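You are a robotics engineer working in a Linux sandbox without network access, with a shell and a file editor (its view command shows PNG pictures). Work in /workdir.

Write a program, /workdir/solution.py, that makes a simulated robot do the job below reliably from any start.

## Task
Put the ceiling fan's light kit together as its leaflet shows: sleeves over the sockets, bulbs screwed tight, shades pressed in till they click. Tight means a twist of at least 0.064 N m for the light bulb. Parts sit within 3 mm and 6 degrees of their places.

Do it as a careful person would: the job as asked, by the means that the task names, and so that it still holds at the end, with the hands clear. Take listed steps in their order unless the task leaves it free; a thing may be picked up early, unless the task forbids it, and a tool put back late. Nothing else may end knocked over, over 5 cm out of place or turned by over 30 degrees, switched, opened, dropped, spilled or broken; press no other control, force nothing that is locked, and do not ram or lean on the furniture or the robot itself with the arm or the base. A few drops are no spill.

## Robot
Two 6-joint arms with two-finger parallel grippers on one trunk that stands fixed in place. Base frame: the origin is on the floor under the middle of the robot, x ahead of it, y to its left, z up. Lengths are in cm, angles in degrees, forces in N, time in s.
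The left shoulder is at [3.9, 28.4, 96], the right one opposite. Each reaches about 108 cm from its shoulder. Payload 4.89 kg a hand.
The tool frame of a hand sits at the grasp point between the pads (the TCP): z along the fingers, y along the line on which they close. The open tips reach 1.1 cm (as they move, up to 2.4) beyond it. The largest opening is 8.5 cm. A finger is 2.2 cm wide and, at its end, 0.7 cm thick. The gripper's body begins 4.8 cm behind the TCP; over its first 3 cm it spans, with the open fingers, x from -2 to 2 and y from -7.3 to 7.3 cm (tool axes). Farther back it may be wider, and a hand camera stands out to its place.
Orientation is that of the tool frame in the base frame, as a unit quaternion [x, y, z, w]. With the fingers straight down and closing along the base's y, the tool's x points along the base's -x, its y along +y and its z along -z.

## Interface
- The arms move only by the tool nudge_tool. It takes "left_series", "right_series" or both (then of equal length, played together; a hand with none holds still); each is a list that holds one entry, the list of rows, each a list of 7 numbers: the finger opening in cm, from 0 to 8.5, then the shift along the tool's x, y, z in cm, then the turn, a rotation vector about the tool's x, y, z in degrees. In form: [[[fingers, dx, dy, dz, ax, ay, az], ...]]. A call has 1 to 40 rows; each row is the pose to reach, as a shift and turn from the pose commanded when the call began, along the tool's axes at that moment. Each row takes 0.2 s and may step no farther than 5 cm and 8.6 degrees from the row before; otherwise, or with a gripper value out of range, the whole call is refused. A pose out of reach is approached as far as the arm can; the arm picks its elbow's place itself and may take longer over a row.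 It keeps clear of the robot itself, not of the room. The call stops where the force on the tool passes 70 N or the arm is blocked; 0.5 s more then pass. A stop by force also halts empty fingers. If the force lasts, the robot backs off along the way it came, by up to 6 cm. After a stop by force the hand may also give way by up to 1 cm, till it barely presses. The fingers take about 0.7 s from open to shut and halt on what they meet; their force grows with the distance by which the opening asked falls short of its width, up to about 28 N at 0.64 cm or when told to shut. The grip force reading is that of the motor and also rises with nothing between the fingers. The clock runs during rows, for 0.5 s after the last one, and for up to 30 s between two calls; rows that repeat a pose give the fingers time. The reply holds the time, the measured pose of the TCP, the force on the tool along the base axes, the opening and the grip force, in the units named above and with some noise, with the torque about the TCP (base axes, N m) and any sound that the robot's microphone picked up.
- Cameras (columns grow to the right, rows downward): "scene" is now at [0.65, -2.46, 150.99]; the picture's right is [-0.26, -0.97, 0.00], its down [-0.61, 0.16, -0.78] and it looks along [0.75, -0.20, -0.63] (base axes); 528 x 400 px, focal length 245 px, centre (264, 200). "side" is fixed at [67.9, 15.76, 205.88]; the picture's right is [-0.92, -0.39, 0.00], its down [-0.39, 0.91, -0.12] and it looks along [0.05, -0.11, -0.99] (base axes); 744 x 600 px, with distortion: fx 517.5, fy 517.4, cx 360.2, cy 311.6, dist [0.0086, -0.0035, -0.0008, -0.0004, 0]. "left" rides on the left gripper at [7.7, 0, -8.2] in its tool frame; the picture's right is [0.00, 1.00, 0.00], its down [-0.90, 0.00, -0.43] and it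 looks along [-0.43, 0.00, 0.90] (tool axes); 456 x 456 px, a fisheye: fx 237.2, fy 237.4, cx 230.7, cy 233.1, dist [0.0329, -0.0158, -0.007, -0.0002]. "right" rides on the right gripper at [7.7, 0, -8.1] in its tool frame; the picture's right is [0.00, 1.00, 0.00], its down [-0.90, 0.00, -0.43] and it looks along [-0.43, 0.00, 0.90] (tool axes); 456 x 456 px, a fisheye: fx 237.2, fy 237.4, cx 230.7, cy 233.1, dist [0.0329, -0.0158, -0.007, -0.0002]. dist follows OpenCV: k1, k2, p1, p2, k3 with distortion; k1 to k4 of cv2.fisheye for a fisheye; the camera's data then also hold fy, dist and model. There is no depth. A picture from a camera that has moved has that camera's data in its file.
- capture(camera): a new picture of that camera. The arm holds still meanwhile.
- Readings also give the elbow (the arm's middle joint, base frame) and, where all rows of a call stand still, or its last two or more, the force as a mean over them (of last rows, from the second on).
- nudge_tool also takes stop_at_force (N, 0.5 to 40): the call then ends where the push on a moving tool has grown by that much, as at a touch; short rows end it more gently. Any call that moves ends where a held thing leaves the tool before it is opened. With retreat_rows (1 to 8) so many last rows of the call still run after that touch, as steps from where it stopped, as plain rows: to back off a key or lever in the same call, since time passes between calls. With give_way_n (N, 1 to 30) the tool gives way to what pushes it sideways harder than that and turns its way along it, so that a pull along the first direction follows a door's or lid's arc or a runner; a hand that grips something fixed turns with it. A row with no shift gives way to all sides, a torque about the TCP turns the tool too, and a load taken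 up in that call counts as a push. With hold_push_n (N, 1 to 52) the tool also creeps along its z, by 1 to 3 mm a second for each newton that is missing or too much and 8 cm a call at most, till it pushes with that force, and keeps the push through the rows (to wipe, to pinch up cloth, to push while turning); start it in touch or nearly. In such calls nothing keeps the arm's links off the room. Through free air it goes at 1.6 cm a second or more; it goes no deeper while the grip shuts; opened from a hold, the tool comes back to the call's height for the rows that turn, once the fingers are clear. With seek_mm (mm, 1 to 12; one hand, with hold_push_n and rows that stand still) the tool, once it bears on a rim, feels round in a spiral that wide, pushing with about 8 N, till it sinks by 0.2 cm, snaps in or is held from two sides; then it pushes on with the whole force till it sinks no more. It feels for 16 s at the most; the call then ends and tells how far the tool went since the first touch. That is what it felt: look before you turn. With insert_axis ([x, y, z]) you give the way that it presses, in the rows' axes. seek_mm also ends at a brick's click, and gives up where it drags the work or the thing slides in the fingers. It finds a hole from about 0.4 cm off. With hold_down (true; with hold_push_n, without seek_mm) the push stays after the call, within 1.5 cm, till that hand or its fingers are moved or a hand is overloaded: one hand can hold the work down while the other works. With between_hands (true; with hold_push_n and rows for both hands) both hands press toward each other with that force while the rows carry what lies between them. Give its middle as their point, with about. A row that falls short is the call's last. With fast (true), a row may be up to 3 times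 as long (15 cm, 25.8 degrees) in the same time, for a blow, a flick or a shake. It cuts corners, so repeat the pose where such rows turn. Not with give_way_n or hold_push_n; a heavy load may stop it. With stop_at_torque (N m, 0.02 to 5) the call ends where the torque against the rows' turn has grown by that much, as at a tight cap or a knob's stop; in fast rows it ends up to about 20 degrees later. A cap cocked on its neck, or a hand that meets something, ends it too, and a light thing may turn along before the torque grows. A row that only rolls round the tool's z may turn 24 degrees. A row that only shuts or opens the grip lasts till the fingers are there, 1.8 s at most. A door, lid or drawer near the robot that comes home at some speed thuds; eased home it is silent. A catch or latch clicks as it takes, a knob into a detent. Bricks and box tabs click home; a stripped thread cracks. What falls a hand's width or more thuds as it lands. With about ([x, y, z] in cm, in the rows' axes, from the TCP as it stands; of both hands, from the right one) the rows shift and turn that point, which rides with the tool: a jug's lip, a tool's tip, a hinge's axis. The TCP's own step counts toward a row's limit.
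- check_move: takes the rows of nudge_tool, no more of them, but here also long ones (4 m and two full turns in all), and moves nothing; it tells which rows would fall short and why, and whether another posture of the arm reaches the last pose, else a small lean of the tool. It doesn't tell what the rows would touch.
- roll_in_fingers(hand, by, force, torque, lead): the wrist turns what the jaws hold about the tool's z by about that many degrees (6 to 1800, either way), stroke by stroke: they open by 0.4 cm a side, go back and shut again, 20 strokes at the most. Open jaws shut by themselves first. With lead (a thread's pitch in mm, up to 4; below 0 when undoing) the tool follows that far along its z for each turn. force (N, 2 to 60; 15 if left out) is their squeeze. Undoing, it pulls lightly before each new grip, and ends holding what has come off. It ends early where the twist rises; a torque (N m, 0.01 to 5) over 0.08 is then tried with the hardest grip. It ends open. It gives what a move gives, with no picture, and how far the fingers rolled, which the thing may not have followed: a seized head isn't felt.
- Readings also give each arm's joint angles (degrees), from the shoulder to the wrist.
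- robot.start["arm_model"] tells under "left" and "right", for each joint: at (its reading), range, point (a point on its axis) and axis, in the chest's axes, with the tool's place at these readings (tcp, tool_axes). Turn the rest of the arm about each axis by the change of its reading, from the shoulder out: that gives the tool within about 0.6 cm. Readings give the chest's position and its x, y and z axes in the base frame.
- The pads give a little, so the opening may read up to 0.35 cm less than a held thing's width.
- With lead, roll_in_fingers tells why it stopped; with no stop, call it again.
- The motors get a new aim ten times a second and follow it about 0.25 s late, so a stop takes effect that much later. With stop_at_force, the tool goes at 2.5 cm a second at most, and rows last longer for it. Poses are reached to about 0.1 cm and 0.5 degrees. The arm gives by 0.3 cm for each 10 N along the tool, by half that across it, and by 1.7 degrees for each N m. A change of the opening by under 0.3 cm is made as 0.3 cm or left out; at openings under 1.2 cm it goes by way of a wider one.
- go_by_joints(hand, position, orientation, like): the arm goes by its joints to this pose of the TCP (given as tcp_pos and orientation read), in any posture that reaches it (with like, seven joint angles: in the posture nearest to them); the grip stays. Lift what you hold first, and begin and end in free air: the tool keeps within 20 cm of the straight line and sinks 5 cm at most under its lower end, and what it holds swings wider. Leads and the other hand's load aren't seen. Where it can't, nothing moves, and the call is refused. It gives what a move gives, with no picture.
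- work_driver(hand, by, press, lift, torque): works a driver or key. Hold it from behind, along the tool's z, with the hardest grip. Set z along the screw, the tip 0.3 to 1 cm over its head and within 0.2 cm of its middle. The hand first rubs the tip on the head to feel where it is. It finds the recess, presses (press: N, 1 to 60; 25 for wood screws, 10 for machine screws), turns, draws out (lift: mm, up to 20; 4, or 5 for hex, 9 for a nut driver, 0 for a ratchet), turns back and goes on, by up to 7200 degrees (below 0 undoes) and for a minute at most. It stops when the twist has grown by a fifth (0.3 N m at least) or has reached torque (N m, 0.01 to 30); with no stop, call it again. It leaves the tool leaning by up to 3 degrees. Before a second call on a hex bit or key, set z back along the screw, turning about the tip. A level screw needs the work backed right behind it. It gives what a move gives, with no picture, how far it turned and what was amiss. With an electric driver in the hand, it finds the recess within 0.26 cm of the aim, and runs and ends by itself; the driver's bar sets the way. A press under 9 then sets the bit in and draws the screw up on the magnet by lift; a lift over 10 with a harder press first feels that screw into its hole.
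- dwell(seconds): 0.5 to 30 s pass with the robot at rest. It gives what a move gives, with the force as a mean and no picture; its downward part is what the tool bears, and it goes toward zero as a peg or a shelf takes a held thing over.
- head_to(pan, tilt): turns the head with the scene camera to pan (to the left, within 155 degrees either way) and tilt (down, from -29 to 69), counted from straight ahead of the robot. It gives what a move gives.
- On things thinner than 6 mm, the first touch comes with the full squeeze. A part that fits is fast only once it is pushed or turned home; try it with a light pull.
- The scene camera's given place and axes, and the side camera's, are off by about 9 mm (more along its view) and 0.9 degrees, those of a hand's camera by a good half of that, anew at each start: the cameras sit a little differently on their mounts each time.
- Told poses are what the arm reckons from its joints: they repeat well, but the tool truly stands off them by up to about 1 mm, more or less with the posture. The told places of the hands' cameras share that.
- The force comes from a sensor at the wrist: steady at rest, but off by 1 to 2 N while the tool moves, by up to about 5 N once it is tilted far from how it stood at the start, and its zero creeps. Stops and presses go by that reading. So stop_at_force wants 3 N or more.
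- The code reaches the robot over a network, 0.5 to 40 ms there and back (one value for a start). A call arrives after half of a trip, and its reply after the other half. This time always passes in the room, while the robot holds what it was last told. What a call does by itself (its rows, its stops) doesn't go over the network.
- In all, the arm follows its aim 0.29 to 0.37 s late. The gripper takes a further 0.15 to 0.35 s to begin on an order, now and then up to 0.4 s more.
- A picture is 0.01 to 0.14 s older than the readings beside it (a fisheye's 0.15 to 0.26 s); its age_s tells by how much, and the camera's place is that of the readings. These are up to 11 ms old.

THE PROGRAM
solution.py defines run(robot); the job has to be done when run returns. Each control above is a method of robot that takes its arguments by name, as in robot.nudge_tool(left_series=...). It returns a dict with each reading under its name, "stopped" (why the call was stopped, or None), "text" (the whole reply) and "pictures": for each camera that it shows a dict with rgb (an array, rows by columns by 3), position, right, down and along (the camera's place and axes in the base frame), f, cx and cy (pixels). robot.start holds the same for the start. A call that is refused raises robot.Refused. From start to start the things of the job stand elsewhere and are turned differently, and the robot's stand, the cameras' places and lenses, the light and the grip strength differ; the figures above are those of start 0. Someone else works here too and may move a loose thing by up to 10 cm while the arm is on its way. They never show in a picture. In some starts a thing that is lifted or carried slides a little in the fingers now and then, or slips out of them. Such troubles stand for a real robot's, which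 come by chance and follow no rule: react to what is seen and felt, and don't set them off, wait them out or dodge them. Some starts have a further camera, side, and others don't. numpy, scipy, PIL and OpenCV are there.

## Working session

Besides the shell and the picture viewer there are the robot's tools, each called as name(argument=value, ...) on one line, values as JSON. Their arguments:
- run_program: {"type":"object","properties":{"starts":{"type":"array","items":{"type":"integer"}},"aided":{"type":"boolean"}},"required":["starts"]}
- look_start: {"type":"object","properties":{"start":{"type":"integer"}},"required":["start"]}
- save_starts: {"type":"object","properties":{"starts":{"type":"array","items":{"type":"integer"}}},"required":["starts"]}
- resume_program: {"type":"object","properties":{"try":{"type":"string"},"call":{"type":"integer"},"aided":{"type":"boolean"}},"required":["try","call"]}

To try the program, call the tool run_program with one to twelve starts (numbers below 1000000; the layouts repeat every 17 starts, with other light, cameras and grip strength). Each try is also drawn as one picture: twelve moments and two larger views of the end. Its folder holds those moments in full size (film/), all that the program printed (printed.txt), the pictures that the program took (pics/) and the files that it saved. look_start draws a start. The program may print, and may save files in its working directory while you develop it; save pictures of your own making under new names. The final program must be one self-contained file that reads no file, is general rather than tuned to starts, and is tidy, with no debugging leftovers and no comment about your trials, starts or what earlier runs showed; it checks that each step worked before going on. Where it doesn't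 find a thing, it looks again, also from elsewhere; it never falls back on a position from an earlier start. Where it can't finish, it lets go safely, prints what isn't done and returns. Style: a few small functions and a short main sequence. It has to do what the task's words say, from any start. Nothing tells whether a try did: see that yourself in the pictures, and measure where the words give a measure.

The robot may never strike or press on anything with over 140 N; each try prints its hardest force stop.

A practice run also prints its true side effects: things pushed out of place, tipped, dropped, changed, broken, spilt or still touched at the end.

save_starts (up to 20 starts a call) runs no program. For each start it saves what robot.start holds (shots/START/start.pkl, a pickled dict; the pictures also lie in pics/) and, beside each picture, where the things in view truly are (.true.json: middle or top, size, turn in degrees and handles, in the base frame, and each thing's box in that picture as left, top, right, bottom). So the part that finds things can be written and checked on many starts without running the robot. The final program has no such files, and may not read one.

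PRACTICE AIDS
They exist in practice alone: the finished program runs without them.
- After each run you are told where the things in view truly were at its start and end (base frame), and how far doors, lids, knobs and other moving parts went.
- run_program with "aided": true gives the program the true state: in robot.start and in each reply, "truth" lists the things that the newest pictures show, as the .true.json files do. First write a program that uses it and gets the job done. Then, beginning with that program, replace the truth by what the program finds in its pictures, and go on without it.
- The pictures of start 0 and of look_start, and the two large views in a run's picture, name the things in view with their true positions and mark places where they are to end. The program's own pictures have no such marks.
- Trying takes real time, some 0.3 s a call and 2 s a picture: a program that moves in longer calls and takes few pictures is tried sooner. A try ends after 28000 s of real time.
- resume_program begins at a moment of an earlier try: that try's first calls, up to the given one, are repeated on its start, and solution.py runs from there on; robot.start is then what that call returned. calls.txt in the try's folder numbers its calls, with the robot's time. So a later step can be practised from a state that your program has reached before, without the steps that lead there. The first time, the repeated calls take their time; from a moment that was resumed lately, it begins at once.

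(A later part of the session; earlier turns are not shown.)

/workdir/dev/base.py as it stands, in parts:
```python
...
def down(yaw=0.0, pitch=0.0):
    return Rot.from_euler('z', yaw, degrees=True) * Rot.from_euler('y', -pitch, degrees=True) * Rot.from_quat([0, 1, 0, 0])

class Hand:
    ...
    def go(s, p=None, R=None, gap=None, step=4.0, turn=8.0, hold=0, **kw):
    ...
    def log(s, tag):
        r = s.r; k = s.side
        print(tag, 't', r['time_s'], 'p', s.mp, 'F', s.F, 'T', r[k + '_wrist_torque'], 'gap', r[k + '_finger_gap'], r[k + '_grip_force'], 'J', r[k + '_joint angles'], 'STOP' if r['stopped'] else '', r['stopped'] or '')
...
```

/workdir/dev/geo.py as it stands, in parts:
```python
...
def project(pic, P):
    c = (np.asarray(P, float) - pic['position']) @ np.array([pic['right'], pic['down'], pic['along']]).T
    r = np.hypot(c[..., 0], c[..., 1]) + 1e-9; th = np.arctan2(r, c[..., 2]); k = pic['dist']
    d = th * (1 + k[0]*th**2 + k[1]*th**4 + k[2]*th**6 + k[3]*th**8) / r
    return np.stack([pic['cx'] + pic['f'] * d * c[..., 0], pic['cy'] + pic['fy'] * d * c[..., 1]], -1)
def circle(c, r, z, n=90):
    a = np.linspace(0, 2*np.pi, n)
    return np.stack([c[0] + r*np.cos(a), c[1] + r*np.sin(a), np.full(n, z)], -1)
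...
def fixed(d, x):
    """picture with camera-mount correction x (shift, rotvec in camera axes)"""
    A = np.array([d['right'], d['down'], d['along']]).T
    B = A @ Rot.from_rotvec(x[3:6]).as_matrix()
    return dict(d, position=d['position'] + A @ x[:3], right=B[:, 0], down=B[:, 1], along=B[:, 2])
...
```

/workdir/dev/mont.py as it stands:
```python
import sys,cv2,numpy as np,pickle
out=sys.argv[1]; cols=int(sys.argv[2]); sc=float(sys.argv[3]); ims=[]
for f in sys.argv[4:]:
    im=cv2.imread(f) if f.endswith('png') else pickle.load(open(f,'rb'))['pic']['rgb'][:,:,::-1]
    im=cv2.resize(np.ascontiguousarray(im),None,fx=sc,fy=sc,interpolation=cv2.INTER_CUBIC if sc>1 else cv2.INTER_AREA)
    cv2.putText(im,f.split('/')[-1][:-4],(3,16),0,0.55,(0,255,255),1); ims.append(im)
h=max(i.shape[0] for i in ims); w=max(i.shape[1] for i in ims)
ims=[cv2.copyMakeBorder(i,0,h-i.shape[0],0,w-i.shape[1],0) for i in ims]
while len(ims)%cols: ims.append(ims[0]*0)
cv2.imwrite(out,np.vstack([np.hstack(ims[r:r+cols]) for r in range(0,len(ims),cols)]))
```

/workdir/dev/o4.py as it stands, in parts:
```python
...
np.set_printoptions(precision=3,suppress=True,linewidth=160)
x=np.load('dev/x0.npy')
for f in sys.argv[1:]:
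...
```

```bash
cd /workdir; cat > dev/lay.py <<'EOF'
import pickle,json,glob,numpy as np
def layout(i):
    seen={}
    for f in glob.glob(f'/workdir/shots/{i}/pics/*.true.json'):
        for t in json.load(open(f))['things']: seen[(t['name'],tuple(t['centre']))]=t
    T=[seen[k] for k in sorted(seen)]
    g=lambda n:[t for t in T if t['name']==n]
    out=dict(sleeves=[t['centre'][:2] for t in g('socket sleeve')],bulbs=[t['centre'][:2] for t in g('light bulb')],shades=[t['centre'][:2] for t in g('bell shade')],leaf=[(t['centre'][:2],t['yaw']) for t in g('light kit leaflet')],sockets=[])
    for t in g('fan light fitter'):
        u=np.radians(t['yaw']+90); hub=np.array(t['centre'][:2])-2.05*np.array([np.cos(u),np.sin(u)])
        out['sockets']=[(hub+8.2*np.array([np.cos(u+k*2*np.pi/3),np.sin(u+k*2*np.pi/3)])).round(1).tolist() for k in range(3)]
    return out
if __name__=='__main__':
    rr=lambda P:[f"{p[0]:.0f},{p[1]:.0f}:{np.hypot(p[0]-6,p[1]+42):.0f}" for p in P]
    for i in range(17):
        L=layout(i); print(i,'SL',*rr(L['sleeves']),'| B',*rr(L['bulbs']),'| K',*rr(L['sockets']),'| SH',*rr(L['shades']),'| L',*L['leaf'])
    s=pickle.load(open('shots/0/start.pkl','rb'))
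    for k in ('left','right'): print(k, s['arm_model'][k])
EOF
python3 dev/lay.py
```

```text
0 SL 70,10:82 71,16:87 101,15:110 | B 72,4:80 78,3:85 84,2:90 | K 88,-19:85 77,-10:78 74,-24:71 | SH 75,-53:69 75,-38:69 94,-37:89 | L ([84.9, 38.7], -90.0)
1 SL 70,12:84 82,13:94 92,13:102 | B 76,5:84 82,4:89 88,4:94 | K 90,-15:88 80,-5:82 77,-19:74 | SH 73,-38:67 80,-51:75 88,-36:83 | L
2 SL 75,7:85 83,7:91 89,10:98 | B 70,-1:76 76,-1:81 83,-1:87 | K 93,-19:90 81,-11:82 80,-25:76 | SH 75,-38:69 83,-52:78 92,-37:86 | L
3 SL 69,16:86 82,15:95 91,13:101 | B 71,5:81 78,5:86 84,5:91 | K 92,-10:92 78,-10:79 85,-23:82 | SH 74,-35:68 94,-55:89 96,-38:91 | L
4 SL 71,14:86 80,13:92 98,1:102 | B 74,5:82 80,6:88 86,6:94 | K 90,-18:87 78,-9:79 76,-23:73 | SH 77,-37:71 82,-53:76 93,-37:87 | L
5 SL 73,12:87 83,11:94 89,9:97 | B 73,2:80 79,0:84 85,-0:90 | K 92,-18:90 79,-13:79 82,-27:77 | SH 73,-38:67 90,-38:84 91,-53:86 | L
6 SL 76,6:85 78,16:93 81,9:90 | B 74,-2:79 80,-2:84 87,-2:90 | K 90,-20:87 78,-12:78 78,-26:73 | SH 74,-37:68 90,-55:85 97,-39:91 | L
7 SL 70,16:86 78,15:92 87,13:98 | B 77,7:86 84,7:92 90,7:97 | K 93,-11:93 79,-11:79 86,-23:83 | SH 76,-37:70 85,-52:79 98,-40:92 | L ([94.3, 37.5], -91.0)
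8 SL 72,14:87 80,13:92 95,3:100 | B 74,3:82 81,4:88 87,5:94 | K 86,-20:83 79,-7:81 71,-19:69 | SH 74,-38:68 88,-38:82 94,-53:89 | L ([87.1, 36.9], -90.0)
9 SL 70,11:83 78,11:90 99,2:103 | B 70,3:78 76,3:83 83,3:89 | K 96,-14:94 82,-14:81 88,-26:83 | SH 75,-38:69 75,-54:70 95,-39:89 | L ([83.8, 37.9], -97.0)
10 SL 73,17:90 82,14:94 100,1:103 | B 73,6:83 80,5:87 86,4:93 | K 91,-16:89 78,-13:77 82,-26:77 | SH 74,-37:68 89,-54:84 94,-37:88 | L
11 SL 74,15:88 80,18:95 94,8:101 | B 74,4:82 80,5:88 87,5:94 | K 97,-13:95 83,-10:83 87,-23:83 | SH 74,-36:68 78,-54:73 95,-40:89 | L ([93.1, 37.4], -89.0)
12 SL 70,13:84 74,16:90 93,13:103 | B 74,3:81 80,2:86 86,1:91 | K 87,-17:85 74,-12:74 77,-26:73 | SH 75,-37:69 85,-55:80 93,-37:87 | L ([91.2, 38.3], -86.0)
13 SL 70,15:86 79,12:91 97,5:102 | B 70,3:79 77,4:84 83,5:90 | K 97,-19:94 89,-7:90 83,-20:80 | SH 72,-37:66 79,-52:73 89,-38:83 | L
14 SL 76,14:89 80,13:92 95,12:104 | B 76,5:84 82,6:90 88,6:95 | K 88,-11:87 74,-6:77 76,-20:74 | SH 77,-38:71 88,-54:82 92,-34:87 | L
15 SL 75,8:85 76,16:90 87,8:95 | B 74,0:80 81,0:86 87,0:92 | K 94,-16:92 80,-13:80 84,-26:80 | SH 75,-38:69 82,-51:76 99,-38:93 | L
16 SL 73,16:89 80,14:93 87,11:97 | B 77,4:85 83,4:90 90,4:96 | K 93,-18:90 86,-5:88 79,-17:77 | SH 77,-36:71 88,-55:83 95,-40:89 | L
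left {'at': [8.71, -0.68, 0.0, 83.66, 82.96, 89.97, 8.7], 'range': [[-170.0, 170.0], [-95.0, 112.0], [0.0, 0.0], [2.0, 164.0], [-66.0, 273.0], [-170.0, 170.0], [-175.0, 175.0]], 'point': [[6.0, 42.0, 0.0], [3.91, 28.36, 0.0], [3.91, 28.36, 0.0], [5.4, 41.38, 42.5], [43.86, 35.49, 47.29], [41.93, 22.94, 47.29], [51.81, 21.42, 37.28]], 'axis': [[0.0, 0.0, -1.0], [0.1515, 0.9885, 0.0], [0.0, 0.0, 0.0], [0.1515, 0.9885, 0.0], [-0.1515, -0.9885, 0.0], [0.9885, -0.1515, -0.0004], [0.0005, 0.0004, 1.0]], 'slides': [False, False, False, False, False, False, False], 'tcp': [51.81, 21.41, 23.08], 'tool_axes': [[-1.0, 0.0002, 0.0005], [0.0002, 1.0, -0.0004], [-0.0005, -0.0004, -1.0]]}
right {'at': [2.14, 2.54, 0.0, 87.62, 90.08, 89.98, 2.22], 'range': [[-170.0, 170.0], [-95.0, 112.0], [0.0, 0.0], [2.0, 164.0], [-66.0, 273.0], [-170.0, 170.0], [-175.0, 175.0]], 'point': [[6.0, -42.0, 0.0], [5.49, -28.21, 0.0], [5.49, -28.21, 0.0], [7.85, -41.23, 42.46], [47.03, -39.77, 42.35], [46.55, -27.08, 42.35], [56.53, -26.7, 32.34]], 'axis': [[0.0, 0.0, 1.0], [-0.0373, 0.9993, 0.0], [0.0, 0.0, 0.0], [-0.0373, 0.9993, 0.0], [0.0373, -0.9993, 0.0], [-0.9993, -0.0373, 0.0013], [-0.0013, 0.0004, -1.0]], 'slides': [False, False, False, False, False, False, False], 'tcp': [56.51, -26.69, 18.13], 'tool_axes': [[-1.0, 0.0015, 0.0013], [0.0015, 1.0, 0.0004], [-0.0013, 0.0004, -1.0]]}
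```

```bash
cd /workdir; ls runs/015_start0/film runs/015_start0/pics; python3 -c "
from PIL import Image
im=Image.open('runs/015_start0/film.png'); print(im.size)"
```

```text
runs/015_start0/film:
00_220s.png
01_220s.png
02_233s.png
03_233s.png
04_233s.png
05_233s.png
06_246s.png
07_246s.png
08_246s.png
09_246s.png
10_250s.png
11_250s.png

runs/015_start0/pics:
106_right.json
106_right.png
107_right.json
107_right.png
114_right.json
114_right.png
(1280, 1000)
```

View /workdir/runs/015_start0/film.png

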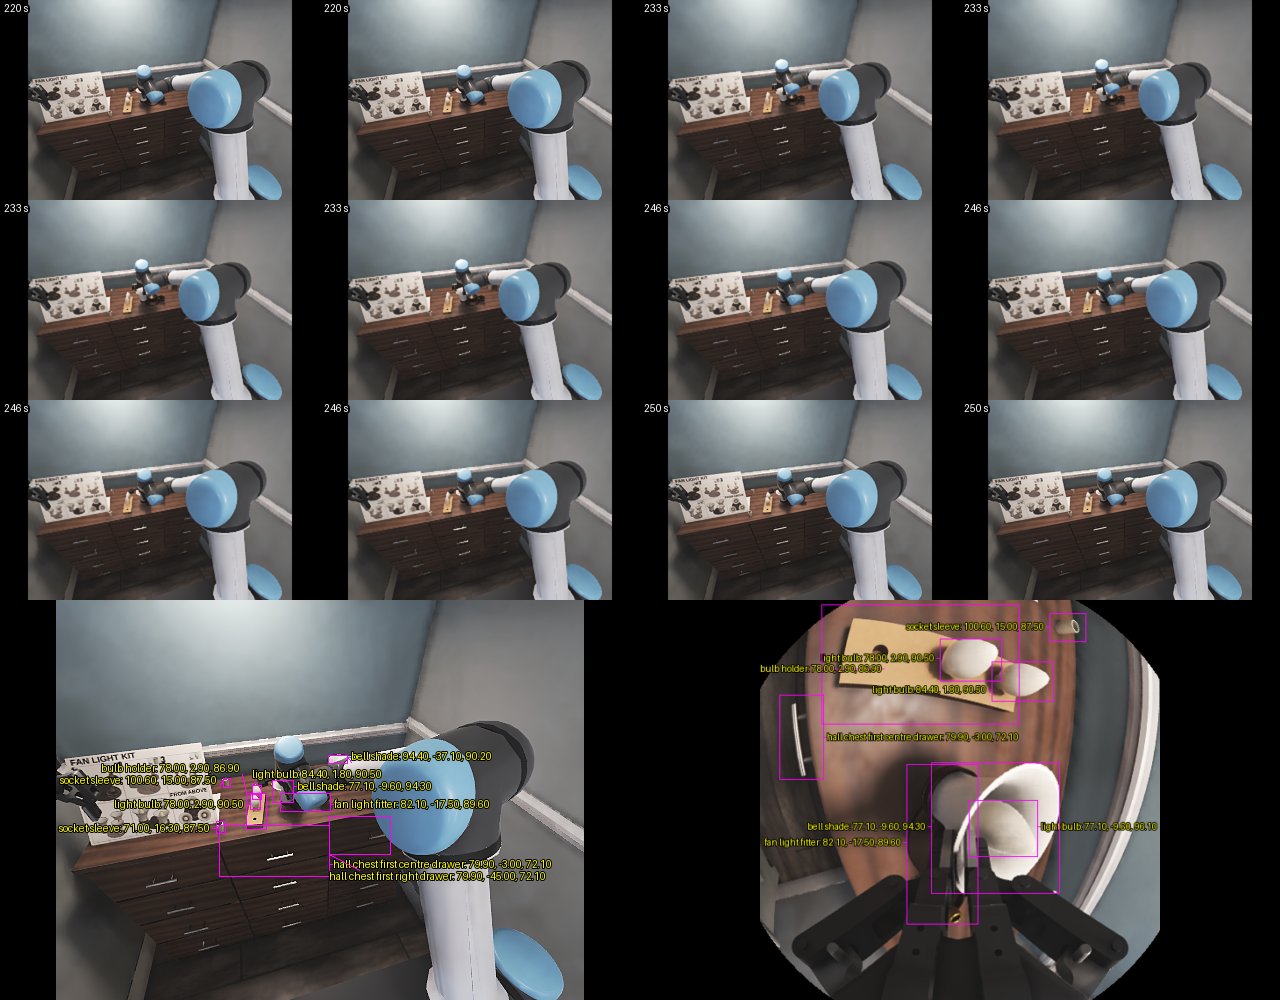

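```bash
cd /workdir; cat > dev/t12.py <<'EOF'
def run(robot):
    L, R = Hand(robot, 'left'), Hand(robot, 'right')
    L.go([48, 14, 108], down(0))
    R.go([48, -14, 112], down(90, 75)); R.log('r')
    def shot(n):
        pic = robot.capture(camera='right')['pictures']['right']
        pickle.dump(dict(pic=pic, p=L.mp, q=L.mR.as_quat(), J=L.r['left_joint angles'], gap=L.gap), open(n + '.pkl', 'wb'))
    shot('a0'); L.go(gap=4, hold=2); shot('a1')
    L.go(R=down(90)); shot('a2'); L.go(gap=8.5, hold=2); shot('a3'); L.go(gap=0, hold=4); shot('a4')
    L.go([48, 22, 100], down(0), gap=4); shot('a5')
    L.go([48, 22, 100], down(-90), gap=4); shot('a6')
EOF
cat dev/base.py dev/t12.py > solution.py
```

```text
(no output)
```

run_program(starts=[0], aided=true)

```text
start 0: the program ran to its end; ended at 21 s after 15 calls; force stops 0; side effects: none; picture: runs/018_start0/film.png
truly, at the start (base frame, cm): fan light fitter middle [81.9, -18.0, 89.6], turned -102.0 degrees; socket sleeve middle [71.0, 16.3, 87.5], turned -15.0 degrees; socket sleeve middle [69.5, 10.3, 87.5], turned -11.0 degrees; socket sleeve middle [100.6, 15.0, 87.5], turned -28.0 degrees; light bulb middle [71.6, 3.9, 90.5], turned -9.0 degrees; bell shade middle [74.9, -38.2, 90.2], turned 5.0 degrees; light bulb middle [78.0, 2.9, 90.5], turned -9.0 degrees; bell shade middle [94.4, -37.1, 90.2], turned -7.0 degrees; light bulb middle [84.4, 1.8, 90.5], turned -9.0 degrees; bell shade middle [74.6, -53.0, 90.2], turned -26.0 degrees; light kit leaflet middle [84.9, 38.7, 99.1], turned -90.0 degrees
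truly, at the end (base frame, cm): fan light fitter middle [81.9, -18.0, 89.6], turned -102.0 degrees; socket sleeve middle [71.0, 16.3, 87.5], turned -15.0 degrees; socket sleeve middle [69.5, 10.3, 87.5], turned -11.0 degrees; socket sleeve middle [100.6, 15.0, 87.5], turned -28.0 degrees; light bulb middle [71.6, 3.9, 90.5], turned -9.0 degrees; bell shade middle [74.9, -38.2, 90.2], turned 5.0 degrees; light bulb middle [78.0, 2.9, 90.5], turned -9.0 degrees; bell shade middle [94.4, -37.1, 90.2], turned -7.0 degrees; light bulb middle [84.4, 1.8, 90.5], turned -9.0 degrees; bell shade middle [74.6, -53.0, 90.2], turned -26.0 degrees; bulb holder middle [78.0, 2.9, 86.9], turned -99.0 degrees; light kit leaflet middle [84.9, 38.7, 99.1], turned -90.0 degrees
r t 5.0 p [ 48.   -13.99 111.94] F [-4.5  0.6  0. ] T [0.09, -0.2, -0.63] gap 8.52 0.1 J [-12.2, -6.2, 0.0, 117.0, 72.9, 19.0, -129.7]
```

```bash
cd /workdir; cat > dev/o5.py <<'EOF'
import sys; sys.path.insert(0,'dev')
from geo import *
x0=np.load('dev/x0.npy'); ims=[]
for n,ax in (('a0',0),('a1',0),('a2',1),('a3',1),('a4',1)):
    d=pickle.load(open(f'runs/018_start0/{n}.pkl','rb')); pic=fixed(d['pic'],x0); R=Rot.from_quat(d['q'])
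    s=20; u=np.arange(-9,12,1/s) if ax==0 else np.arange(-9,9,1/s); z=np.arange(-26,4,1/s)
    U,Z=np.meshgrid(u,z); P=np.zeros(U.shape+(3,)); P[...,ax]=U; P[...,2]=Z
    uv=project(pic,d['p']+P@R.as_matrix().T).astype(np.float32)
    im=cv2.remap(pic['rgb'],uv[...,0],uv[...,1],cv2.INTER_CUBIC); im=(255*(im/255.)**0.6).astype(np.uint8)[:,:,::-1].copy()
    for k in range(-26,4,2):
        for j in range(-8,12,2):
            cv2.circle(im,(int((j-u[0])*s),int((k+26)*s)),1,(0,255,255) if j and k else (0,0,255),-1)
        cv2.putText(im,str(k),(0,int((k+26)*s)),0,0.4,(0,255,0))
    ims.append(im)
cv2.imwrite('pics/grip.png',np.hstack([ims[1],ims[3],ims[2],ims[4]]))
EOF
python3 dev/o5.py; python3 dev/mont.py pics/grip2.png 3 1 runs/018_start0/a1.pkl runs/018_start0/a5.pkl runs/018_start0/a6.pkl
```

```text
(no output)
```

View /workdir/pics/grip.png

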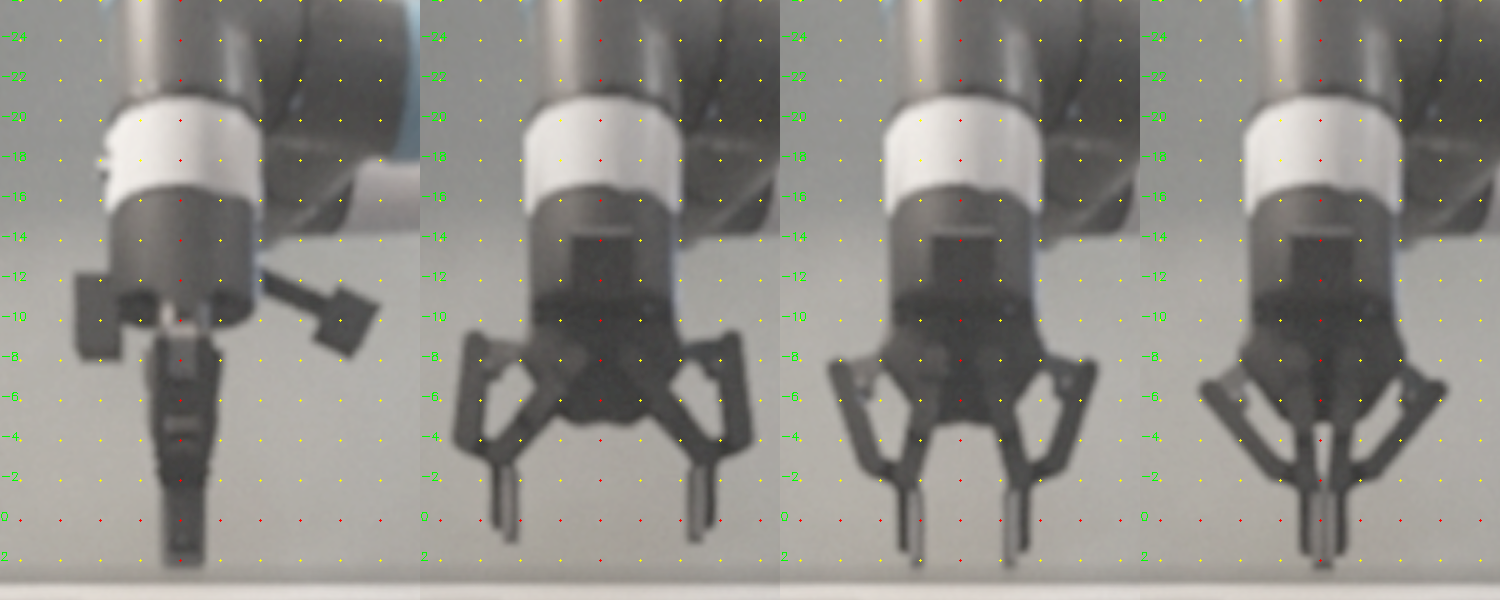

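View /workdir/pics/grip2.png

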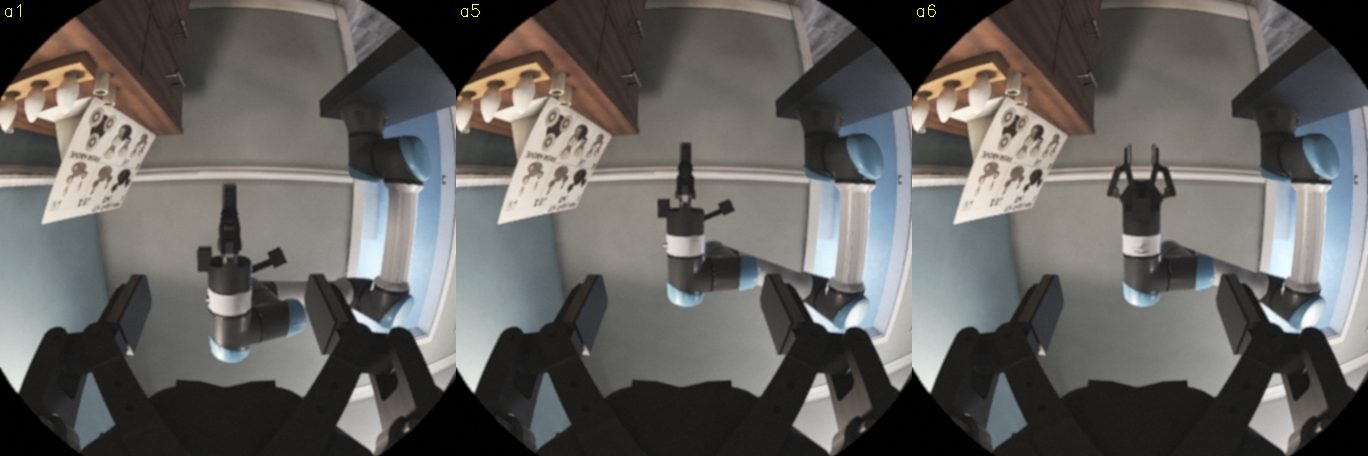

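```bash
cd /workdir; cat > dev/o6.py <<'EOF'
import sys; sys.path.insert(0,'dev')
from geo import *
x0=np.load('dev/x0.npy')
d=pickle.load(open('runs/018_start0/a6.pkl','rb')); pic=fixed(d['pic'],x0)
# side view rectified on the plane y=17.7
s=20; X,Z=np.meshgrid(np.arange(62,110,1/s),np.arange(116,82,-1/s))
uv=project(pic,np.stack([X,0*X+17.7,Z],-1)).astype(np.float32)
im=cv2.remap(pic['rgb'],uv[...,0],uv[...,1],cv2.INTER_CUBIC)[:,:,::-1].copy()
for x in range(65,110,5):
    cv2.putText(im,str(x),((x-62)*s,15),0,0.5,(0,255,0))
    for z in range(85,116,5): cv2.circle(im,((x-62)*s,(116-z)*s),2,(0,0,255),-1); cv2.putText(im,str(z),(0,(116-z)*s),0,0.5,(0,255,0))
cv2.imwrite('pics/leaf.png',im)
EOF
python3 dev/o6.py
```

```text
(no output)
```

View /workdir/pics/leaf.png

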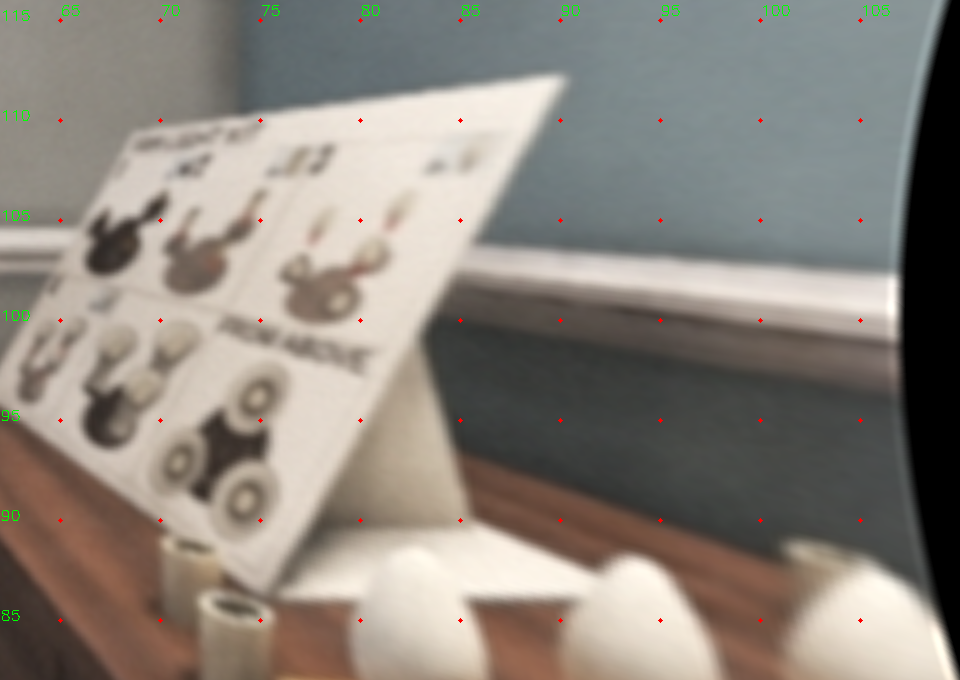

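```bash
cd /workdir; cat > dev/plan.py <<'EOF'
import numpy as np, sys
from scipy.spatial.transform import Rotation as Rot
sys.path.insert(0,'/workdir/dev')
from lay import layout
TOP=85.8
def axes(az,tilt,roll):
    return Rot.from_euler('ZYZ',np.stack(np.broadcast_arrays(az,180-np.asarray(tilt),roll),-1),degrees=True).as_matrix()
def unit(v): return v/np.linalg.norm(v,axis=-1,keepdims=True)
def arm(side,p,M):
    """p (...,3), M (...,3,3) -> spare reach, J6, spheres of the wrist and forearm"""
    s=1 if side=='left' else -1; base=np.array([6,42*s,96.])
    z=M[...,2]; W=p-24.2*z; v=W-base
    phi=np.arctan2(v[...,1],v[...,0])+s*np.arcsin(13.3/np.hypot(v[...,0],v[...,1]))
    fwd=np.stack([np.cos(phi),np.sin(phi),0*phi],-1); left=np.stack([-np.sin(phi),np.cos(phi),0*phi],-1)
    a5=unit(np.cross(z,left)); K=W-10*a5; J4=K+12.7*s*left
    d=((J4-base)*fwd).sum(-1); h=J4[...,2]-96; L=np.hypot(d,h)
    el=np.arctan2(h,d)+np.arccos(np.clip((42.5**2+L*L-39.2**2)/(85*L),-1,1))
    E=base+0.6*s*left+42.5*(np.cos(el)[...,None]*fwd+np.sin(el)[...,None]*np.array([0,0,1.]))
    j6=np.degrees(np.arctan2((M[...,1]*a5).sum(-1),-(M[...,0]*a5).sum(-1)))
    S=[W-2*z,W,W+4*z,W-5*a5,K,K-2*a5,K+5*s*left,K+9*s*left,J4,J4+2*s*left]+[J4+(E-J4)*t for t in (.12,.25,.4,.55)]
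    return 81.7-L,j6,np.stack(S,-2),np.full(len(S),4.1)
def hand(gap):
    g=gap/2; tip=2.4-1.3*(gap/8.5)**2.5
    S=[(0,0,-7,2.6),(0,0,-12.5,4.3),(0,0,-16,4),(-4,0,-9.3,1.9),(-4,0,-11.3,1.9),(8.3,0,-9.8,2.0),(5.5,0,-11.2,1)]
    for k in (-1,1):
        S+=[(0.5*j,k*(g+0.5),tip-t,0.75) for j in (-1,1) for t in (0.6,1.8,3.0)]
        S+=[(0,k*(g+1.5),tip-4.6,1.7),(0,k*(3.2+g*0.6),tip-6.8,1.8),(0,k*5.3,-7.8,1.9),(0,k*2.5,-6,2.2)]
    S=np.array(S); return S[:,:3],S[:,3]
def dist(P,cyl,leaf):
    d=np.where(P[...,0]>62,P[...,2]-TOP,50.)
    for x,y,r,top in cyl:
        a=np.hypot(P[...,0]-x,P[...,1]-y)-r; b=P[...,2]-top
        d=np.minimum(d,np.hypot(np.maximum(a,0),np.maximum(b,0))+np.minimum(np.maximum(a,b),0))
    if leaf is not None:
        (x,y),yaw=leaf; t=np.radians(yaw+90); u=np.array([np.cos(t),np.sin(t),0]); w=np.array([-u[1],u[0],0])
        Q=P-(np.array([x,y,TOP])-9.65*u); up=0.5*u+[0,0,0.866]; n=np.cross(w,up)
        e=np.stack([np.abs(Q@w)-21,np.abs(Q@up-15.2)-15.2,np.abs(Q@n)-0.2],-1)
        d=np.minimum(d,np.linalg.norm(np.maximum(e,0),axis=-1))
    return d
def clear(side,p,M,gap,cyl,leaf):
    p=np.broadcast_to(p,M.shape[:-1])
    spare,j6,A,ra=arm(side,p,M); H,rh=hand(gap)
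    Hw=p[...,None,:]+np.einsum('...ij,kj->...ki',M,H)
    return spare,j6,(dist(A,cyl,leaf)-ra).min(-1),(dist(Hw,cyl,leaf)-rh).min(-1)
def obstacles(L,skip=None):
    c=[(x,y,1.2,89.3) for x,y in L['sleeves']]+[(x,y,r,t) for x,y in L['bulbs'] for r,t in ((1.75,92.3),(1.1,93.8),(0.5,94.5),(3.2,88))]+[(x,y,5.1,94.6) for x,y in L['shades']]
    c+=[(x,y,r,t) for x,y in L['sockets'] for r,t in ((3,90.9),(1.2,93.4))]; h=np.mean(L['sockets'],0); c+=[(*h,3.3,91.5),(*h,1,93.4)]
    return [o for o in c if skip is None or np.hypot(o[0]-skip[0],o[1]-skip[1])>0.1]
if __name__=='__main__':
    print(arm('right',np.array([56.52,-26.72,114.15]),axes(0,0,0))[:2], arm('right',np.array([48,-14,112.]),axes(90,75,0))[:2],arm('right',np.array([72.32,-9.56,98.55]),axes(0,31,90))[:2])
    AZ,TI,RO=np.meshgrid(np.arange(-90,121,5),np.arange(0,66,5),[0,180],indexing='ij'); M=axes(AZ,TI,RO)
    for i in range(17):
        L=layout(i); leaf=L['leaf'][0] if L['leaf'] else ((85,38),-90)
        for s in L['sleeves']:
            out=[]
            for side in ('right','left'):
                p=np.array([*s,88.6])-0.9*M[...,2]
                sp,j6,ca,ch=clear(side,p,M,4.0,obstacles(L,s),leaf)
                sc=np.minimum(np.minimum(np.minimum(ca,ch+0.4),sp+0.5),1.3)-0.002*TI-0.0005*np.abs(j6)-9*(np.abs(j6)>168)
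                for ro in (0,1):
                    k=np.unravel_index(sc[...,ro].argmax(),AZ.shape[:2])+(ro,)
                    out.append(f"{side[0]} az{AZ[k]:4d} t{TI[k]:2d} sp{sp[k]:4.1f} a{ca[k]:4.1f} h{ch[k]:4.1f}")
            if np.hypot(s[0]-6,s[1]+42)>96: print(i,s,' | '.join(out))
EOF
python3 dev/plan.py
```

```text
(np.float64(22.701343057330135), np.float64(2.232965468947405)) (np.float64(38.740559101212085), np.float64(-129.54660440934018)) (np.float64(25.843826636391483), np.float64(106.31127501415946))Traceback (most recent call last):
  File "/workdir/dev/plan.py", line 51, in <module>
    AZ,TI,RO=np.meshgrid(np.arange(-90,121,5),np.arange(0,66,5),[0,180],indexing='ij'); M=axes(AZ,TI,RO)
                                                                                          ~~~~^^^^^^^^^^
  File "/workdir/dev/plan.py", line 7, in axes
    return Rot.from_euler('ZYZ',np.stack(np.broadcast_arrays(az,180-np.asarray(tilt),roll),-1),degrees=True).as_matrix()
           ~~~~~~~~~~~~~~^^^^^^^^^^^^^^^^^^^^^^^^^^^^^^^^^^^^^^^^^^^^^^^^^^^^^^^^^^^^^^^^^^^^^^^^^^^^^^^^^^^
  File "scipy/spatial/transform/_rotation.pyx", line 1428, in scipy.spatial.transform._rotation.Rotation.from_euler
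  File "scipy/spatial/transform/_rotation.pyx", line 541, in scipy.spatial.transform._rotation._format_angles
ValueError: Expected `angles` to be at most 2-dimensional with width equal to number of axes specified, got (43, 14, 2, 3) for shape
```

```bash
cd /workdir; python3 - <<'EOF'
s=open('dev/plan.py').read()
s=s.replace("    return Rot.from_euler('ZYZ',np.stack(np.broadcast_arrays(az,180-np.asarray(tilt),roll),-1),degrees=True).as_matrix()","    e=np.stack(np.broadcast_arrays(az,180-np.asarray(tilt),roll),-1)\n    return Rot.from_euler('ZYZ',e.reshape(-1,3),degrees=True).as_matrix().reshape(e.shape+(3,))")
open('dev/plan.py','w').write(s)
EOF
python3 dev/plan.py
```

```text
(np.float64(22.701343057330135), np.float64(2.232965468947405)) (np.float64(38.740559101212085), np.float64(-129.54660440934018)) (np.float64(25.843826636391483), np.float64(106.31127501415946))
0 [100.6, 15.0] r az  40 t50 sp-2.2 a-1.3 h 1.2 | r az  40 t50 sp-2.2 a-1.3 h 1.2 | l az   5 t35 sp 5.6 a-0.2 h 1.2 | l az   5 t35 sp 5.6 a-0.2 h 1.2
1 [92.2, 12.8] r az  20 t30 sp 0.9 a 4.8 h 1.2 | r az  45 t30 sp 1.0 a 7.1 h 1.2 | l az  40 t 5 sp 1.0 a 1.4 h 1.3 | l az  40 t 5 sp 1.0 a 1.4 h 1.3
2 [88.9, 9.5] r az  25 t20 sp 2.0 a 7.6 h 1.2 | r az  60 t20 sp 1.1 a 9.9 h 1.2 | l az -15 t 0 sp 1.7 a 3.4 h 1.3 | l az 105 t 0 sp 1.7 a 3.4 h 0.9
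3 [90.6, 12.8] r az  15 t30 sp 1.9 a 5.0 h 1.0 | r az  75 t35 sp 0.8 a 8.1 h 1.2 | l az  20 t10 sp 4.8 a 1.5 h 1.3 | l az  80 t 5 sp 0.9 a 2.0 h 1.3
4 [98.1, 0.7] r az  15 t30 sp 1.6 a 7.2 h 1.2 | r az  50 t30 sp 0.8 a 7.9 h 1.2 | l az  20 t40 sp 0.9 a 2.0 h 1.2 | l az  20 t40 sp 0.9 a 2.0 h 1.2
5 [89.0, 8.6] r az  25 t20 sp 2.4 a 8.4 h 1.0 | r az  65 t20 sp 1.0 a10.0 h 1.2 | l az -15 t 0 sp 1.3 a 3.3 h 1.3 | l az 105 t 0 sp 1.3 a 3.3 h 1.0
7 [87.0, 13.0] r az  20 t20 sp 1.5 a10.5 h 0.2 | r az  85 t25 sp-0.2 a 9.5 h-0.1 | l az -85 t 0 sp 4.6 a 5.9 h 1.2 | l az  95 t 0 sp 4.6 a 5.9 h 1.2
8 [94.8, 3.1] r az  15 t25 sp 1.7 a 8.9 h 1.0 | r az  75 t35 sp 1.0 a 8.1 h 1.2 | l az -15 t20 sp 2.6 a 3.7 h 1.2 | l az -55 t20 sp 1.5 a 2.1 h 1.2
9 [99.3, 2.2] r az  20 t35 sp 1.6 a 5.9 h 1.2 | r az  45 t35 sp 1.1 a 5.9 h 1.2 | l az  25 t45 sp 0.3 a 1.6 h 1.2 | l az  25 t45 sp 0.3 a 1.6 h 1.2
10 [99.6, 1.1] r az  15 t35 sp 1.7 a 5.9 h 1.2 | r az  45 t35 sp 1.2 a 5.6 h 1.2 | l az  20 t45 sp 0.5 a 1.6 h 1.2 | l az  20 t45 sp 0.5 a 1.6 h 1.2
11 [93.8, 8.1] r az  30 t25 sp 0.5 a 8.7 h 1.0 | r az  40 t25 sp 0.4 a 9.3 h 0.5 | l az -15 t10 sp 1.2 a 5.4 h 1.3 | l az  30 t15 sp 0.9 a 8.9 h 1.1
12 [92.6, 13.2] r az  45 t30 sp 0.5 a 6.4 h 0.8 | r az  60 t35 sp 0.9 a 6.7 h 1.2 | l az  60 t15 sp 0.9 a 6.4 h 1.1 | l az  50 t30 sp 4.1 a 8.9 h 0.9
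13 [96.6, 4.7] r az  20 t30 sp 1.3 a 7.8 h 1.2 | r az  45 t30 sp 1.0 a 8.3 h 1.2 | l az -20 t30 sp 5.4 a 1.6 h 1.0 | l az  10 t30 sp 3.4 a 1.4 h 1.2
14 [95.0, 11.5] r az  50 t35 sp 0.5 a 5.7 h 0.7 | r az  65 t40 sp 0.2 a 4.9 h 0.4 | l az   0 t15 sp 3.1 a 1.4 h 1.2 | l az  30 t15 sp 1.2 a 1.4 h 1.2
16 [86.8, 10.9] r az  75 t20 sp 0.9 a 9.3 h 0.9 | r az  85 t25 sp 1.0 a 9.4 h 0.8 | l az  -5 t 0 sp 4.1 a 2.3 h 0.9 | l az  90 t 0 sp 4.1 a 2.3 h 1.0
```

```bash
cd /workdir; cat > dev/base2.py <<'EOF'
import numpy as np, cv2, pickle
from scipy.spatial.transform import Rotation as Rot
UP = np.array([0, 0, 1.0]); FLIP = Rot.from_quat([0, 1, 0, 0])
def tool(az, tilt, roll=0.0):
    return Rot.from_euler('ZYZ', [az, 180 - tilt, roll], degrees=True)
def split(R):
    q = (R * FLIP.inv()).as_quat(canonical=True); h = 2 * np.arctan2(q[2], q[3])
    return np.r_[(R * FLIP.inv() * Rot.from_rotvec(-h * UP)).as_rotvec()[:2], h]
def join(s):
    return Rot.from_rotvec(s * [1, 1, 0]) * Rot.from_rotvec(s * [0, 0, 1]) * FLIP
class Hand:
    def __init__(s, robot, side):
        s.robot, s.side = robot, side
        s.take(robot.dwell(seconds=0.5)); s.gap = min(8.5, s.width)
    def take(s, r):
        k = s.side; s.r = r
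        s.p = np.array(r[k + '_tcp_pos'], float); s.R = Rot.from_quat(r[k + '_orientation'])
        s.F = np.array(r[k + '_ft_force'], float); s.T = np.array(r[k + '_wrist_torque'], float); s.width = r[k + '_finger_gap']
        return r
    def rows(s, d, a, **kw):
        rows = np.c_[np.full(len(d), s.gap), d, a].round(3).tolist()
        return s.take(s.robot.nudge_tool(**{s.side + '_series': [rows]}, **kw))
    def go(s, p, R=None, gap=None, step=3.5, **kw):
        if gap is not None: s.gap = gap
        R = s.R if R is None else R; a, b = split(s.R), split(R)
        n = int(max(np.linalg.norm(p - s.p) / step, np.degrees(np.linalg.norm(b - a)) / 7)) + 1
        t = np.r_[np.arange(1, n + 1) / n, 1][:40, None]
        r = s.rows(s.R.inv().apply(t * (p - s.p)), (s.R.inv() * join(a + t * (b - a))).as_rotvec(degrees=True), **kw)
        if n > 39 and not r['stopped']: return s.go(p, R, gap, step, **kw)
        if not kw and np.linalg.norm(p - s.p) > 0.3: print('SHORT', p, s.p, r['stopped'])
        return r
    def shift(s, d, turn=0, n=2, hold=0, gap=None, **kw):
        if gap is not None: s.gap = gap
        t = np.r_[np.arange(1, n + 1) / n, np.ones(hold)][:, None]
        return s.rows(t * s.R.inv().apply(d), t * s.R.inv().apply(turn * UP), **kw)
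    def log(s, tag):
        r = s.r; k = s.side
        print(tag, 't', r['time_s'], 'p', s.p, 'F', s.F, 'T', s.T, 'gap', s.width, r[k + '_grip_force'], heard(r) or '', (r['stopped'] or '')[:110])
    def shot(s, name=None):
        r = s.robot.capture(camera=s.side); pic = r['pictures'][s.side]
        if name: pickle.dump(dict(pic=pic, truth=r.get('truth'), p=s.p, q=s.R.as_quat(), gap=s.width), open(name + '.pkl', 'wb'))
        return r
def heard(r): return [l[7:] for l in r['text'].split('\n') if l.startswith('heard')]
def tr(r, name, c=None):
    return [(t['centre'], t['yaw'], t['tilt']) for t in r.get('truth', []) if name in t['name'] and 'holder' not in t['name'] and (c is None or np.hypot(t['centre'][0] - c[0], t['centre'][1] - c[1]) < 3)]
def socks(r):
    t = [t for t in r['truth'] if 'fitter' in t['name']][0]
    u = np.radians(t['yaw'] + 90); hub = np.array(t['centre'][:2]) - 2.05 * np.array([np.cos(u), np.sin(u)])
    return [hub + 8.2 * np.array([np.cos(u + k * 2 * np.pi / 3), np.sin(u + k * 2 * np.pi / 3)]) for k in range(3)]
EOF
cat > dev/t13.py <<'EOF'
TILT = 25
def run(robot):
    L, R = Hand(robot, 'left'), Hand(robot, 'right')
    L.go(np.array([45, 40, 120.]))
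    R.go(np.array([80, -6, 108.]), tool(10, TILT), gap=5); r = R.shot('v0')
    b = np.array(sorted(tr(r, 'bulb'))[0][0]); b[2] = 90.7; s = np.r_[socks(r)[0], 0]; print(b, s)
    Q = tool(0, TILT); g = Q.apply([0, 0, 0.8])
    R.go(b - g + 9 * UP, Q); R.shot('v1'); R.go(b - g, Q, step=1.5); R.shift(0 * UP, gap=2.6); R.log('grip'); R.shot('v2')
    R.go(b - g + 3 * UP, Q, step=1); R.go(b - g + 11 * UP, Q); R.log('up'); print(tr(R.shot('v3'), 'bulb', b))
    Q = tool(45, TILT); g = Q.apply([0, 0, 0.8])
    R.go(s - g + 101 * UP, Q); R.shot('v4'); R.go(s - g + 98.2 * UP, Q, step=1); print(tr(R.shot('v5'), 'bulb', s))
    R.shift(-2.5 * UP, n=16, stop_at_force=3); R.log('down'); print(R.r['stopped'], tr(R.shot('v6'), 'bulb', s), (R.p + g))
    if (R.p + g)[2] > 97.1:
        R.shift(0 * UP, hold_push_n=4, seek_mm=3, insert_axis=R.R.inv().apply(-UP).tolist()); R.log('seek'); print(tr(R.shot('v7'), 'bulb', s))
    c = R.p + g
    for k in range(16):
        r = R.shift(-0.06 * UP, turn=-85, n=11, hold=2, about=[0, 0, 0.8], stop_at_torque=0.12); R.log('turn'); print('   ', tr(r, 'bulb', s), tr(r, 'fitter'))
        if r['stopped']: break
        c = R.p + R.R.apply([0, 0, 0.8])
        R.shift(0 * UP, gap=4.4, n=1); R.shift(0 * UP, turn=85, n=11, about=[0, 0, 0.8]); R.shift(0 * UP, gap=2.6, n=1); R.log('  regrip')
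    R.shift(0 * UP, gap=5, n=2); R.go(R.p + 7 * UP); print(tr(R.shot('v8'), 'bulb', s))
EOF
cat dev/base2.py dev/t13.py > solution.py
```

```text
(no output)
```

run_program(starts=[9], aided=true)

```text
start 9: the program ran to its end; ended at 134 s after 71 calls; force stops 0; side effects: none; picture: runs/019_start9/film.png
truly, at the start (base frame, cm): fan light fitter middle [90.3, -17.2, 89.6], turned -63.0 degrees; socket sleeve middle [70.0, 10.7, 87.5], turned -26.0 degrees; socket sleeve middle [78.0, 11.2, 87.5], turned 20.0 degrees; socket sleeve middle [99.3, 2.2, 87.5], turned 1.0 degrees; light bulb middle [69.8, 2.6, 90.5], turned 3.0 degrees; bell shade middle [75.2, -38.0, 90.2], turned 9.0 degrees; light bulb middle [76.3, 3.0, 90.5], turned 3.0 degrees; bell shade middle [95.0, -38.9, 90.2], turned -4.0 degrees; light bulb middle [82.8, 3.4, 90.5], turned 3.0 degrees; bell shade middle [75.3, -53.5, 90.2], turned 9.0 degrees; light kit leaflet middle [83.8, 37.9, 99.1], turned -97.0 degrees
truly, at the end (base frame, cm): fan light fitter middle [90.2, -16.8, 89.6], turned -67.0 degrees; socket sleeve middle [70.0, 10.7, 87.5], turned -26.0 degrees; socket sleeve middle [78.0, 11.2, 87.5], turned 20.0 degrees; socket sleeve middle [99.3, 2.2, 87.5], turned 1.0 degrees; light bulb middle [95.9, -14.4, 96.0], turned 50.0 degrees; bell shade middle [75.2, -38.0, 90.2], turned 9.0 degrees; light bulb middle [76.3, 3.0, 90.5], turned 3.0 degrees; bell shade middle [95.0, -38.9, 90.2], turned -4.0 degrees; light bulb middle [82.8, 3.4, 90.5], turned 3.0 degrees; bell shade middle [75.3, -53.5, 90.2], turned 9.0 degrees; bulb holder middle [76.3, 3.0, 86.9], turned -87.0 degrees; hall chest first centre drawer middle [79.9, -3.0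, 72.1], slid to 0.0 (shut 0.0, open 30.0)
truly, parts that move: hall chest first centre drawer slides from 0 (shut) to 300 (open) mm: 0 at the start, 0 to 0 on the way, 0 at the end; hall chest second centre drawer slides from 0 (shut) to 300 (open) mm: 0 at the start, 0 to 0 on the way, 0 at the end; hall chest first left drawer slides from 0 (shut) to 300 (open) mm: 0 at the start, 0 to 0 on the way, 0 at the end; hall chest first right drawer slides from 0 (shut) to 300 (open) mm: 0 at the start, 0 to 0 on the way, 0 at the end
 58.9 p [ 95.54 -14.52  97.53] F [-3.6  0.9  0.2] T [-0.09  0.    0.02] gap 3.39 29.3  
turn t 62.1 p [ 95.5  -14.12  97.47] F [0.1 0.7 1.4] T [0.01 0.02 0.06] gap 3.39 28.8  
    [([95.8, -14.4, 96.4], -18.0, 0)] [([90.2, -17.2, 89.6], -63.0, 0)]
  regrip t 68.2 p [ 95.54 -14.55  97.47] F [-0.3 -0.2  0.1] T [ 0.   -0.04  0.02] gap 3.39 29.0  
turn t 71.5 p [ 95.51 -14.12  97.41] F [-3.6  0.1 -0.5] T [-0.01 -0.02  0.05] gap 3.39 29.7  
    [([95.8, -14.3, 96.4], -103.0, 0)] [([90.2, -17.1, 89.6], -63.0, 0)]
  regrip t 77.0 p [ 95.56 -14.53  97.39] F [-0.6  1.3  0.3] T [-0.14 -0.09 -0.04] gap 3.43 28.6  
turn t 80.2 p [ 95.5  -14.09  97.33] F [-3.4 -0.1  0.7] T [ 0.07 -0.06  0.04] gap 3.43 29.4  
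    [([95.7, -14.3, 96.3], 171.0, 0)] [([90.2, -17.1, 89.6], -63.0, 0)]
  regrip t 85.5 p [ 95.52 -14.56  97.34] F [-0.8  1.  -0.1] T [-0.08 -0.12 -0.02] gap 3.43 28.8  
turn t 88.7 p [ 95.52 -14.12  97.31] F [ 0.2 -0.3  3.7] T [-0.02 -0.05  0.06] gap 3.43 29.0  
    [([95.8, -14.4, 96.3], 86.0, 0)] [([90.2, -17.1, 89.6], -64.0, 0)]
  regrip t 94.2 p [ 95.57 -14.54  97.28] F [-1.   0.3 -0.6] T [-0.02 -0.18 -0.03] gap 3.43 28.9  
turn t 97.5 p [ 95.52 -14.07  97.24] F [-2.6 -0.1  0.3] T [ 0.07 -0.11  0.06] gap 3.43 29.3  
    [([95.8, -14.3, 96.2], 1.0, 0)] [([90.2, -17.1, 89.6], -63.0, 0)]
  regrip t 103.0 p [ 95.54 -14.49  97.26] F [0.  0.4 2. ] T [-0.02 -0.1   0.  ] gap 3.43 29.3  
turn t 106.2 p [ 95.5 -14.1  97.2] F [-2.   0.6  4.1] T [ 0.02 -0.05  0.06] gap 3.43 29.0  
    [([95.8, -14.3, 96.1], -84.0, 0)] [([90.2, -17.1, 89.6], -63.0, 0)]
  regrip t 111.7 p [ 95.58 -14.55  97.19] F [0.  1.4 1.7] T [-0.08 -0.09 -0.02] gap 3.39 28.7  
turn t 114.9 p [ 95.53 -14.14  97.14] F [-2.7 -1.7  3.3] T [-0.06 -0.13  0.06] gap 3.39 28.6  
    [([95.8, -14.4, 96.1], -170.0, 0)] [([90.2, -17.1, 89.6], -64.0, 0)]
  regrip t 120.4 p [ 95.58 -14.53  97.04] F [-0.9  0.4 -0.3] T [-0.05 -0.14 -0.02] gap 3.43 29.1  
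turn t 123.7 p [ 95.51 -14.13  97.  ] F [-0.4  0.5  0.6] T [-0.04  0.    0.04] gap 3.43 29.0  
    [([95.7, -14.3, 96.0], 104.0, 0)] [([90.2, -17.1, 89.6], -64.0, 0)]
  regrip t 129.0 p [ 95.54 -14.53  97.07] F [-0.5  1.  -0.3] T [-0.07 -0.09 -0.01] gap 3.43 29.2  
turn t 131.3 p [ 95.59 -14.35  97.01] F [ 0.9 -1.7  1. ] T [-0.11 -0.11 -0.12] gap 3.39 29.0  stopped in row 10 (right hand): the torque grew by the amount asked; the commanded pose is now the measured on
    [([95.9, -14.5, 96.0], 50.0, 0)] [([90.2, -16.8, 89.6], -67.0, 0)]
[([95.9, -14.4, 96.0], 50.0, 0)]
```

```bash
cd /workdir; head -16 runs/019_start9/printed.txt | cut -c1-420; python3 dev/mont.py pics/m.png 3 1 runs/019_start9/v{0,1,2,3,4,5}.pkl
```

```text
[69.8  2.6 90.7] [ 95.77969012 -14.40795843   0.        ]
grip t 13.3 p [69.52  2.63 91.47] F [-1.1  0.5  1. ] T [-0.06 -0.07  0.01] gap 3.39 28.6  
up t 16.2 p [ 69.44   2.64 102.45] F [-0.9  1.  -0.5] T [-0.16 -0.14 -0.03] gap 3.39 28.7  
[([69.7, 2.6, 101.5], 3.0, 0)]
[([95.7, -14.4, 98.1], 49.0, 0)]
down t 23.0 p [ 95.61 -14.54  97.65] F [-0.8  0.7 -2.3] T [-0.1  -0.14 -0.03] gap 3.39 29.1  stopped in row 10 (right hand): the force on the tool changed by as much as was asked; the commanded pose now 
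stopped in row 10 (right hand): the force on the tool changed by as much as was asked; the commanded pose now lies on the row's line, as far along as the tool got [([95.8, -14.4, 96.7], 49.0, 0)] [ 95.84906899 -14.30093101  96.92495377]
turn t 26.3 p [ 95.53 -14.15  97.62] F [-1.4 -0.3 -2.5] T [0.   0.01 0.05] gap 3.39 28.4  
    [([95.8, -14.4, 96.7], -36.0, 0)] [([90.3, -17.2, 89.6], -63.0, 0)]
  regrip t 31.9 p [ 95.55 -14.58  97.68] F [-0.6  0.4 -0.6] T [-0.01 -0.1  -0.01] gap 3.43 28.9  
turn t 35.1 p [ 95.49 -14.12  97.62] F [-1.8  1.   0.3] T [-0.06 -0.06  0.  ] gap 3.43 28.3  
    [([95.8, -14.4, 96.6], -122.0, 0)] [([90.2, -17.2, 89.6], -63.0, 0)]
  regrip t 40.4 p [ 95.55 -14.58  97.61] F [-1.   2.   0.2] T [-0.22 -0.14 -0.08] gap 3.43 28.9  
turn t 44.1 p [ 95.5  -14.12  97.55] F [-1.4  1.7  0.9] T [-0.05  0.05  0.  ] gap 3.43 28.5  
    [([95.7, -14.4, 96.6], 153.0, 0)] [([90.2, -17.2, 89.6], -63.0, 0)]
  regrip t 49.4 p [ 95.52 -14.55  97.56] F [-1.1  1.3  0.1] T [-0.14 -0.16 -0.07] gap 3.43 29.3  
```

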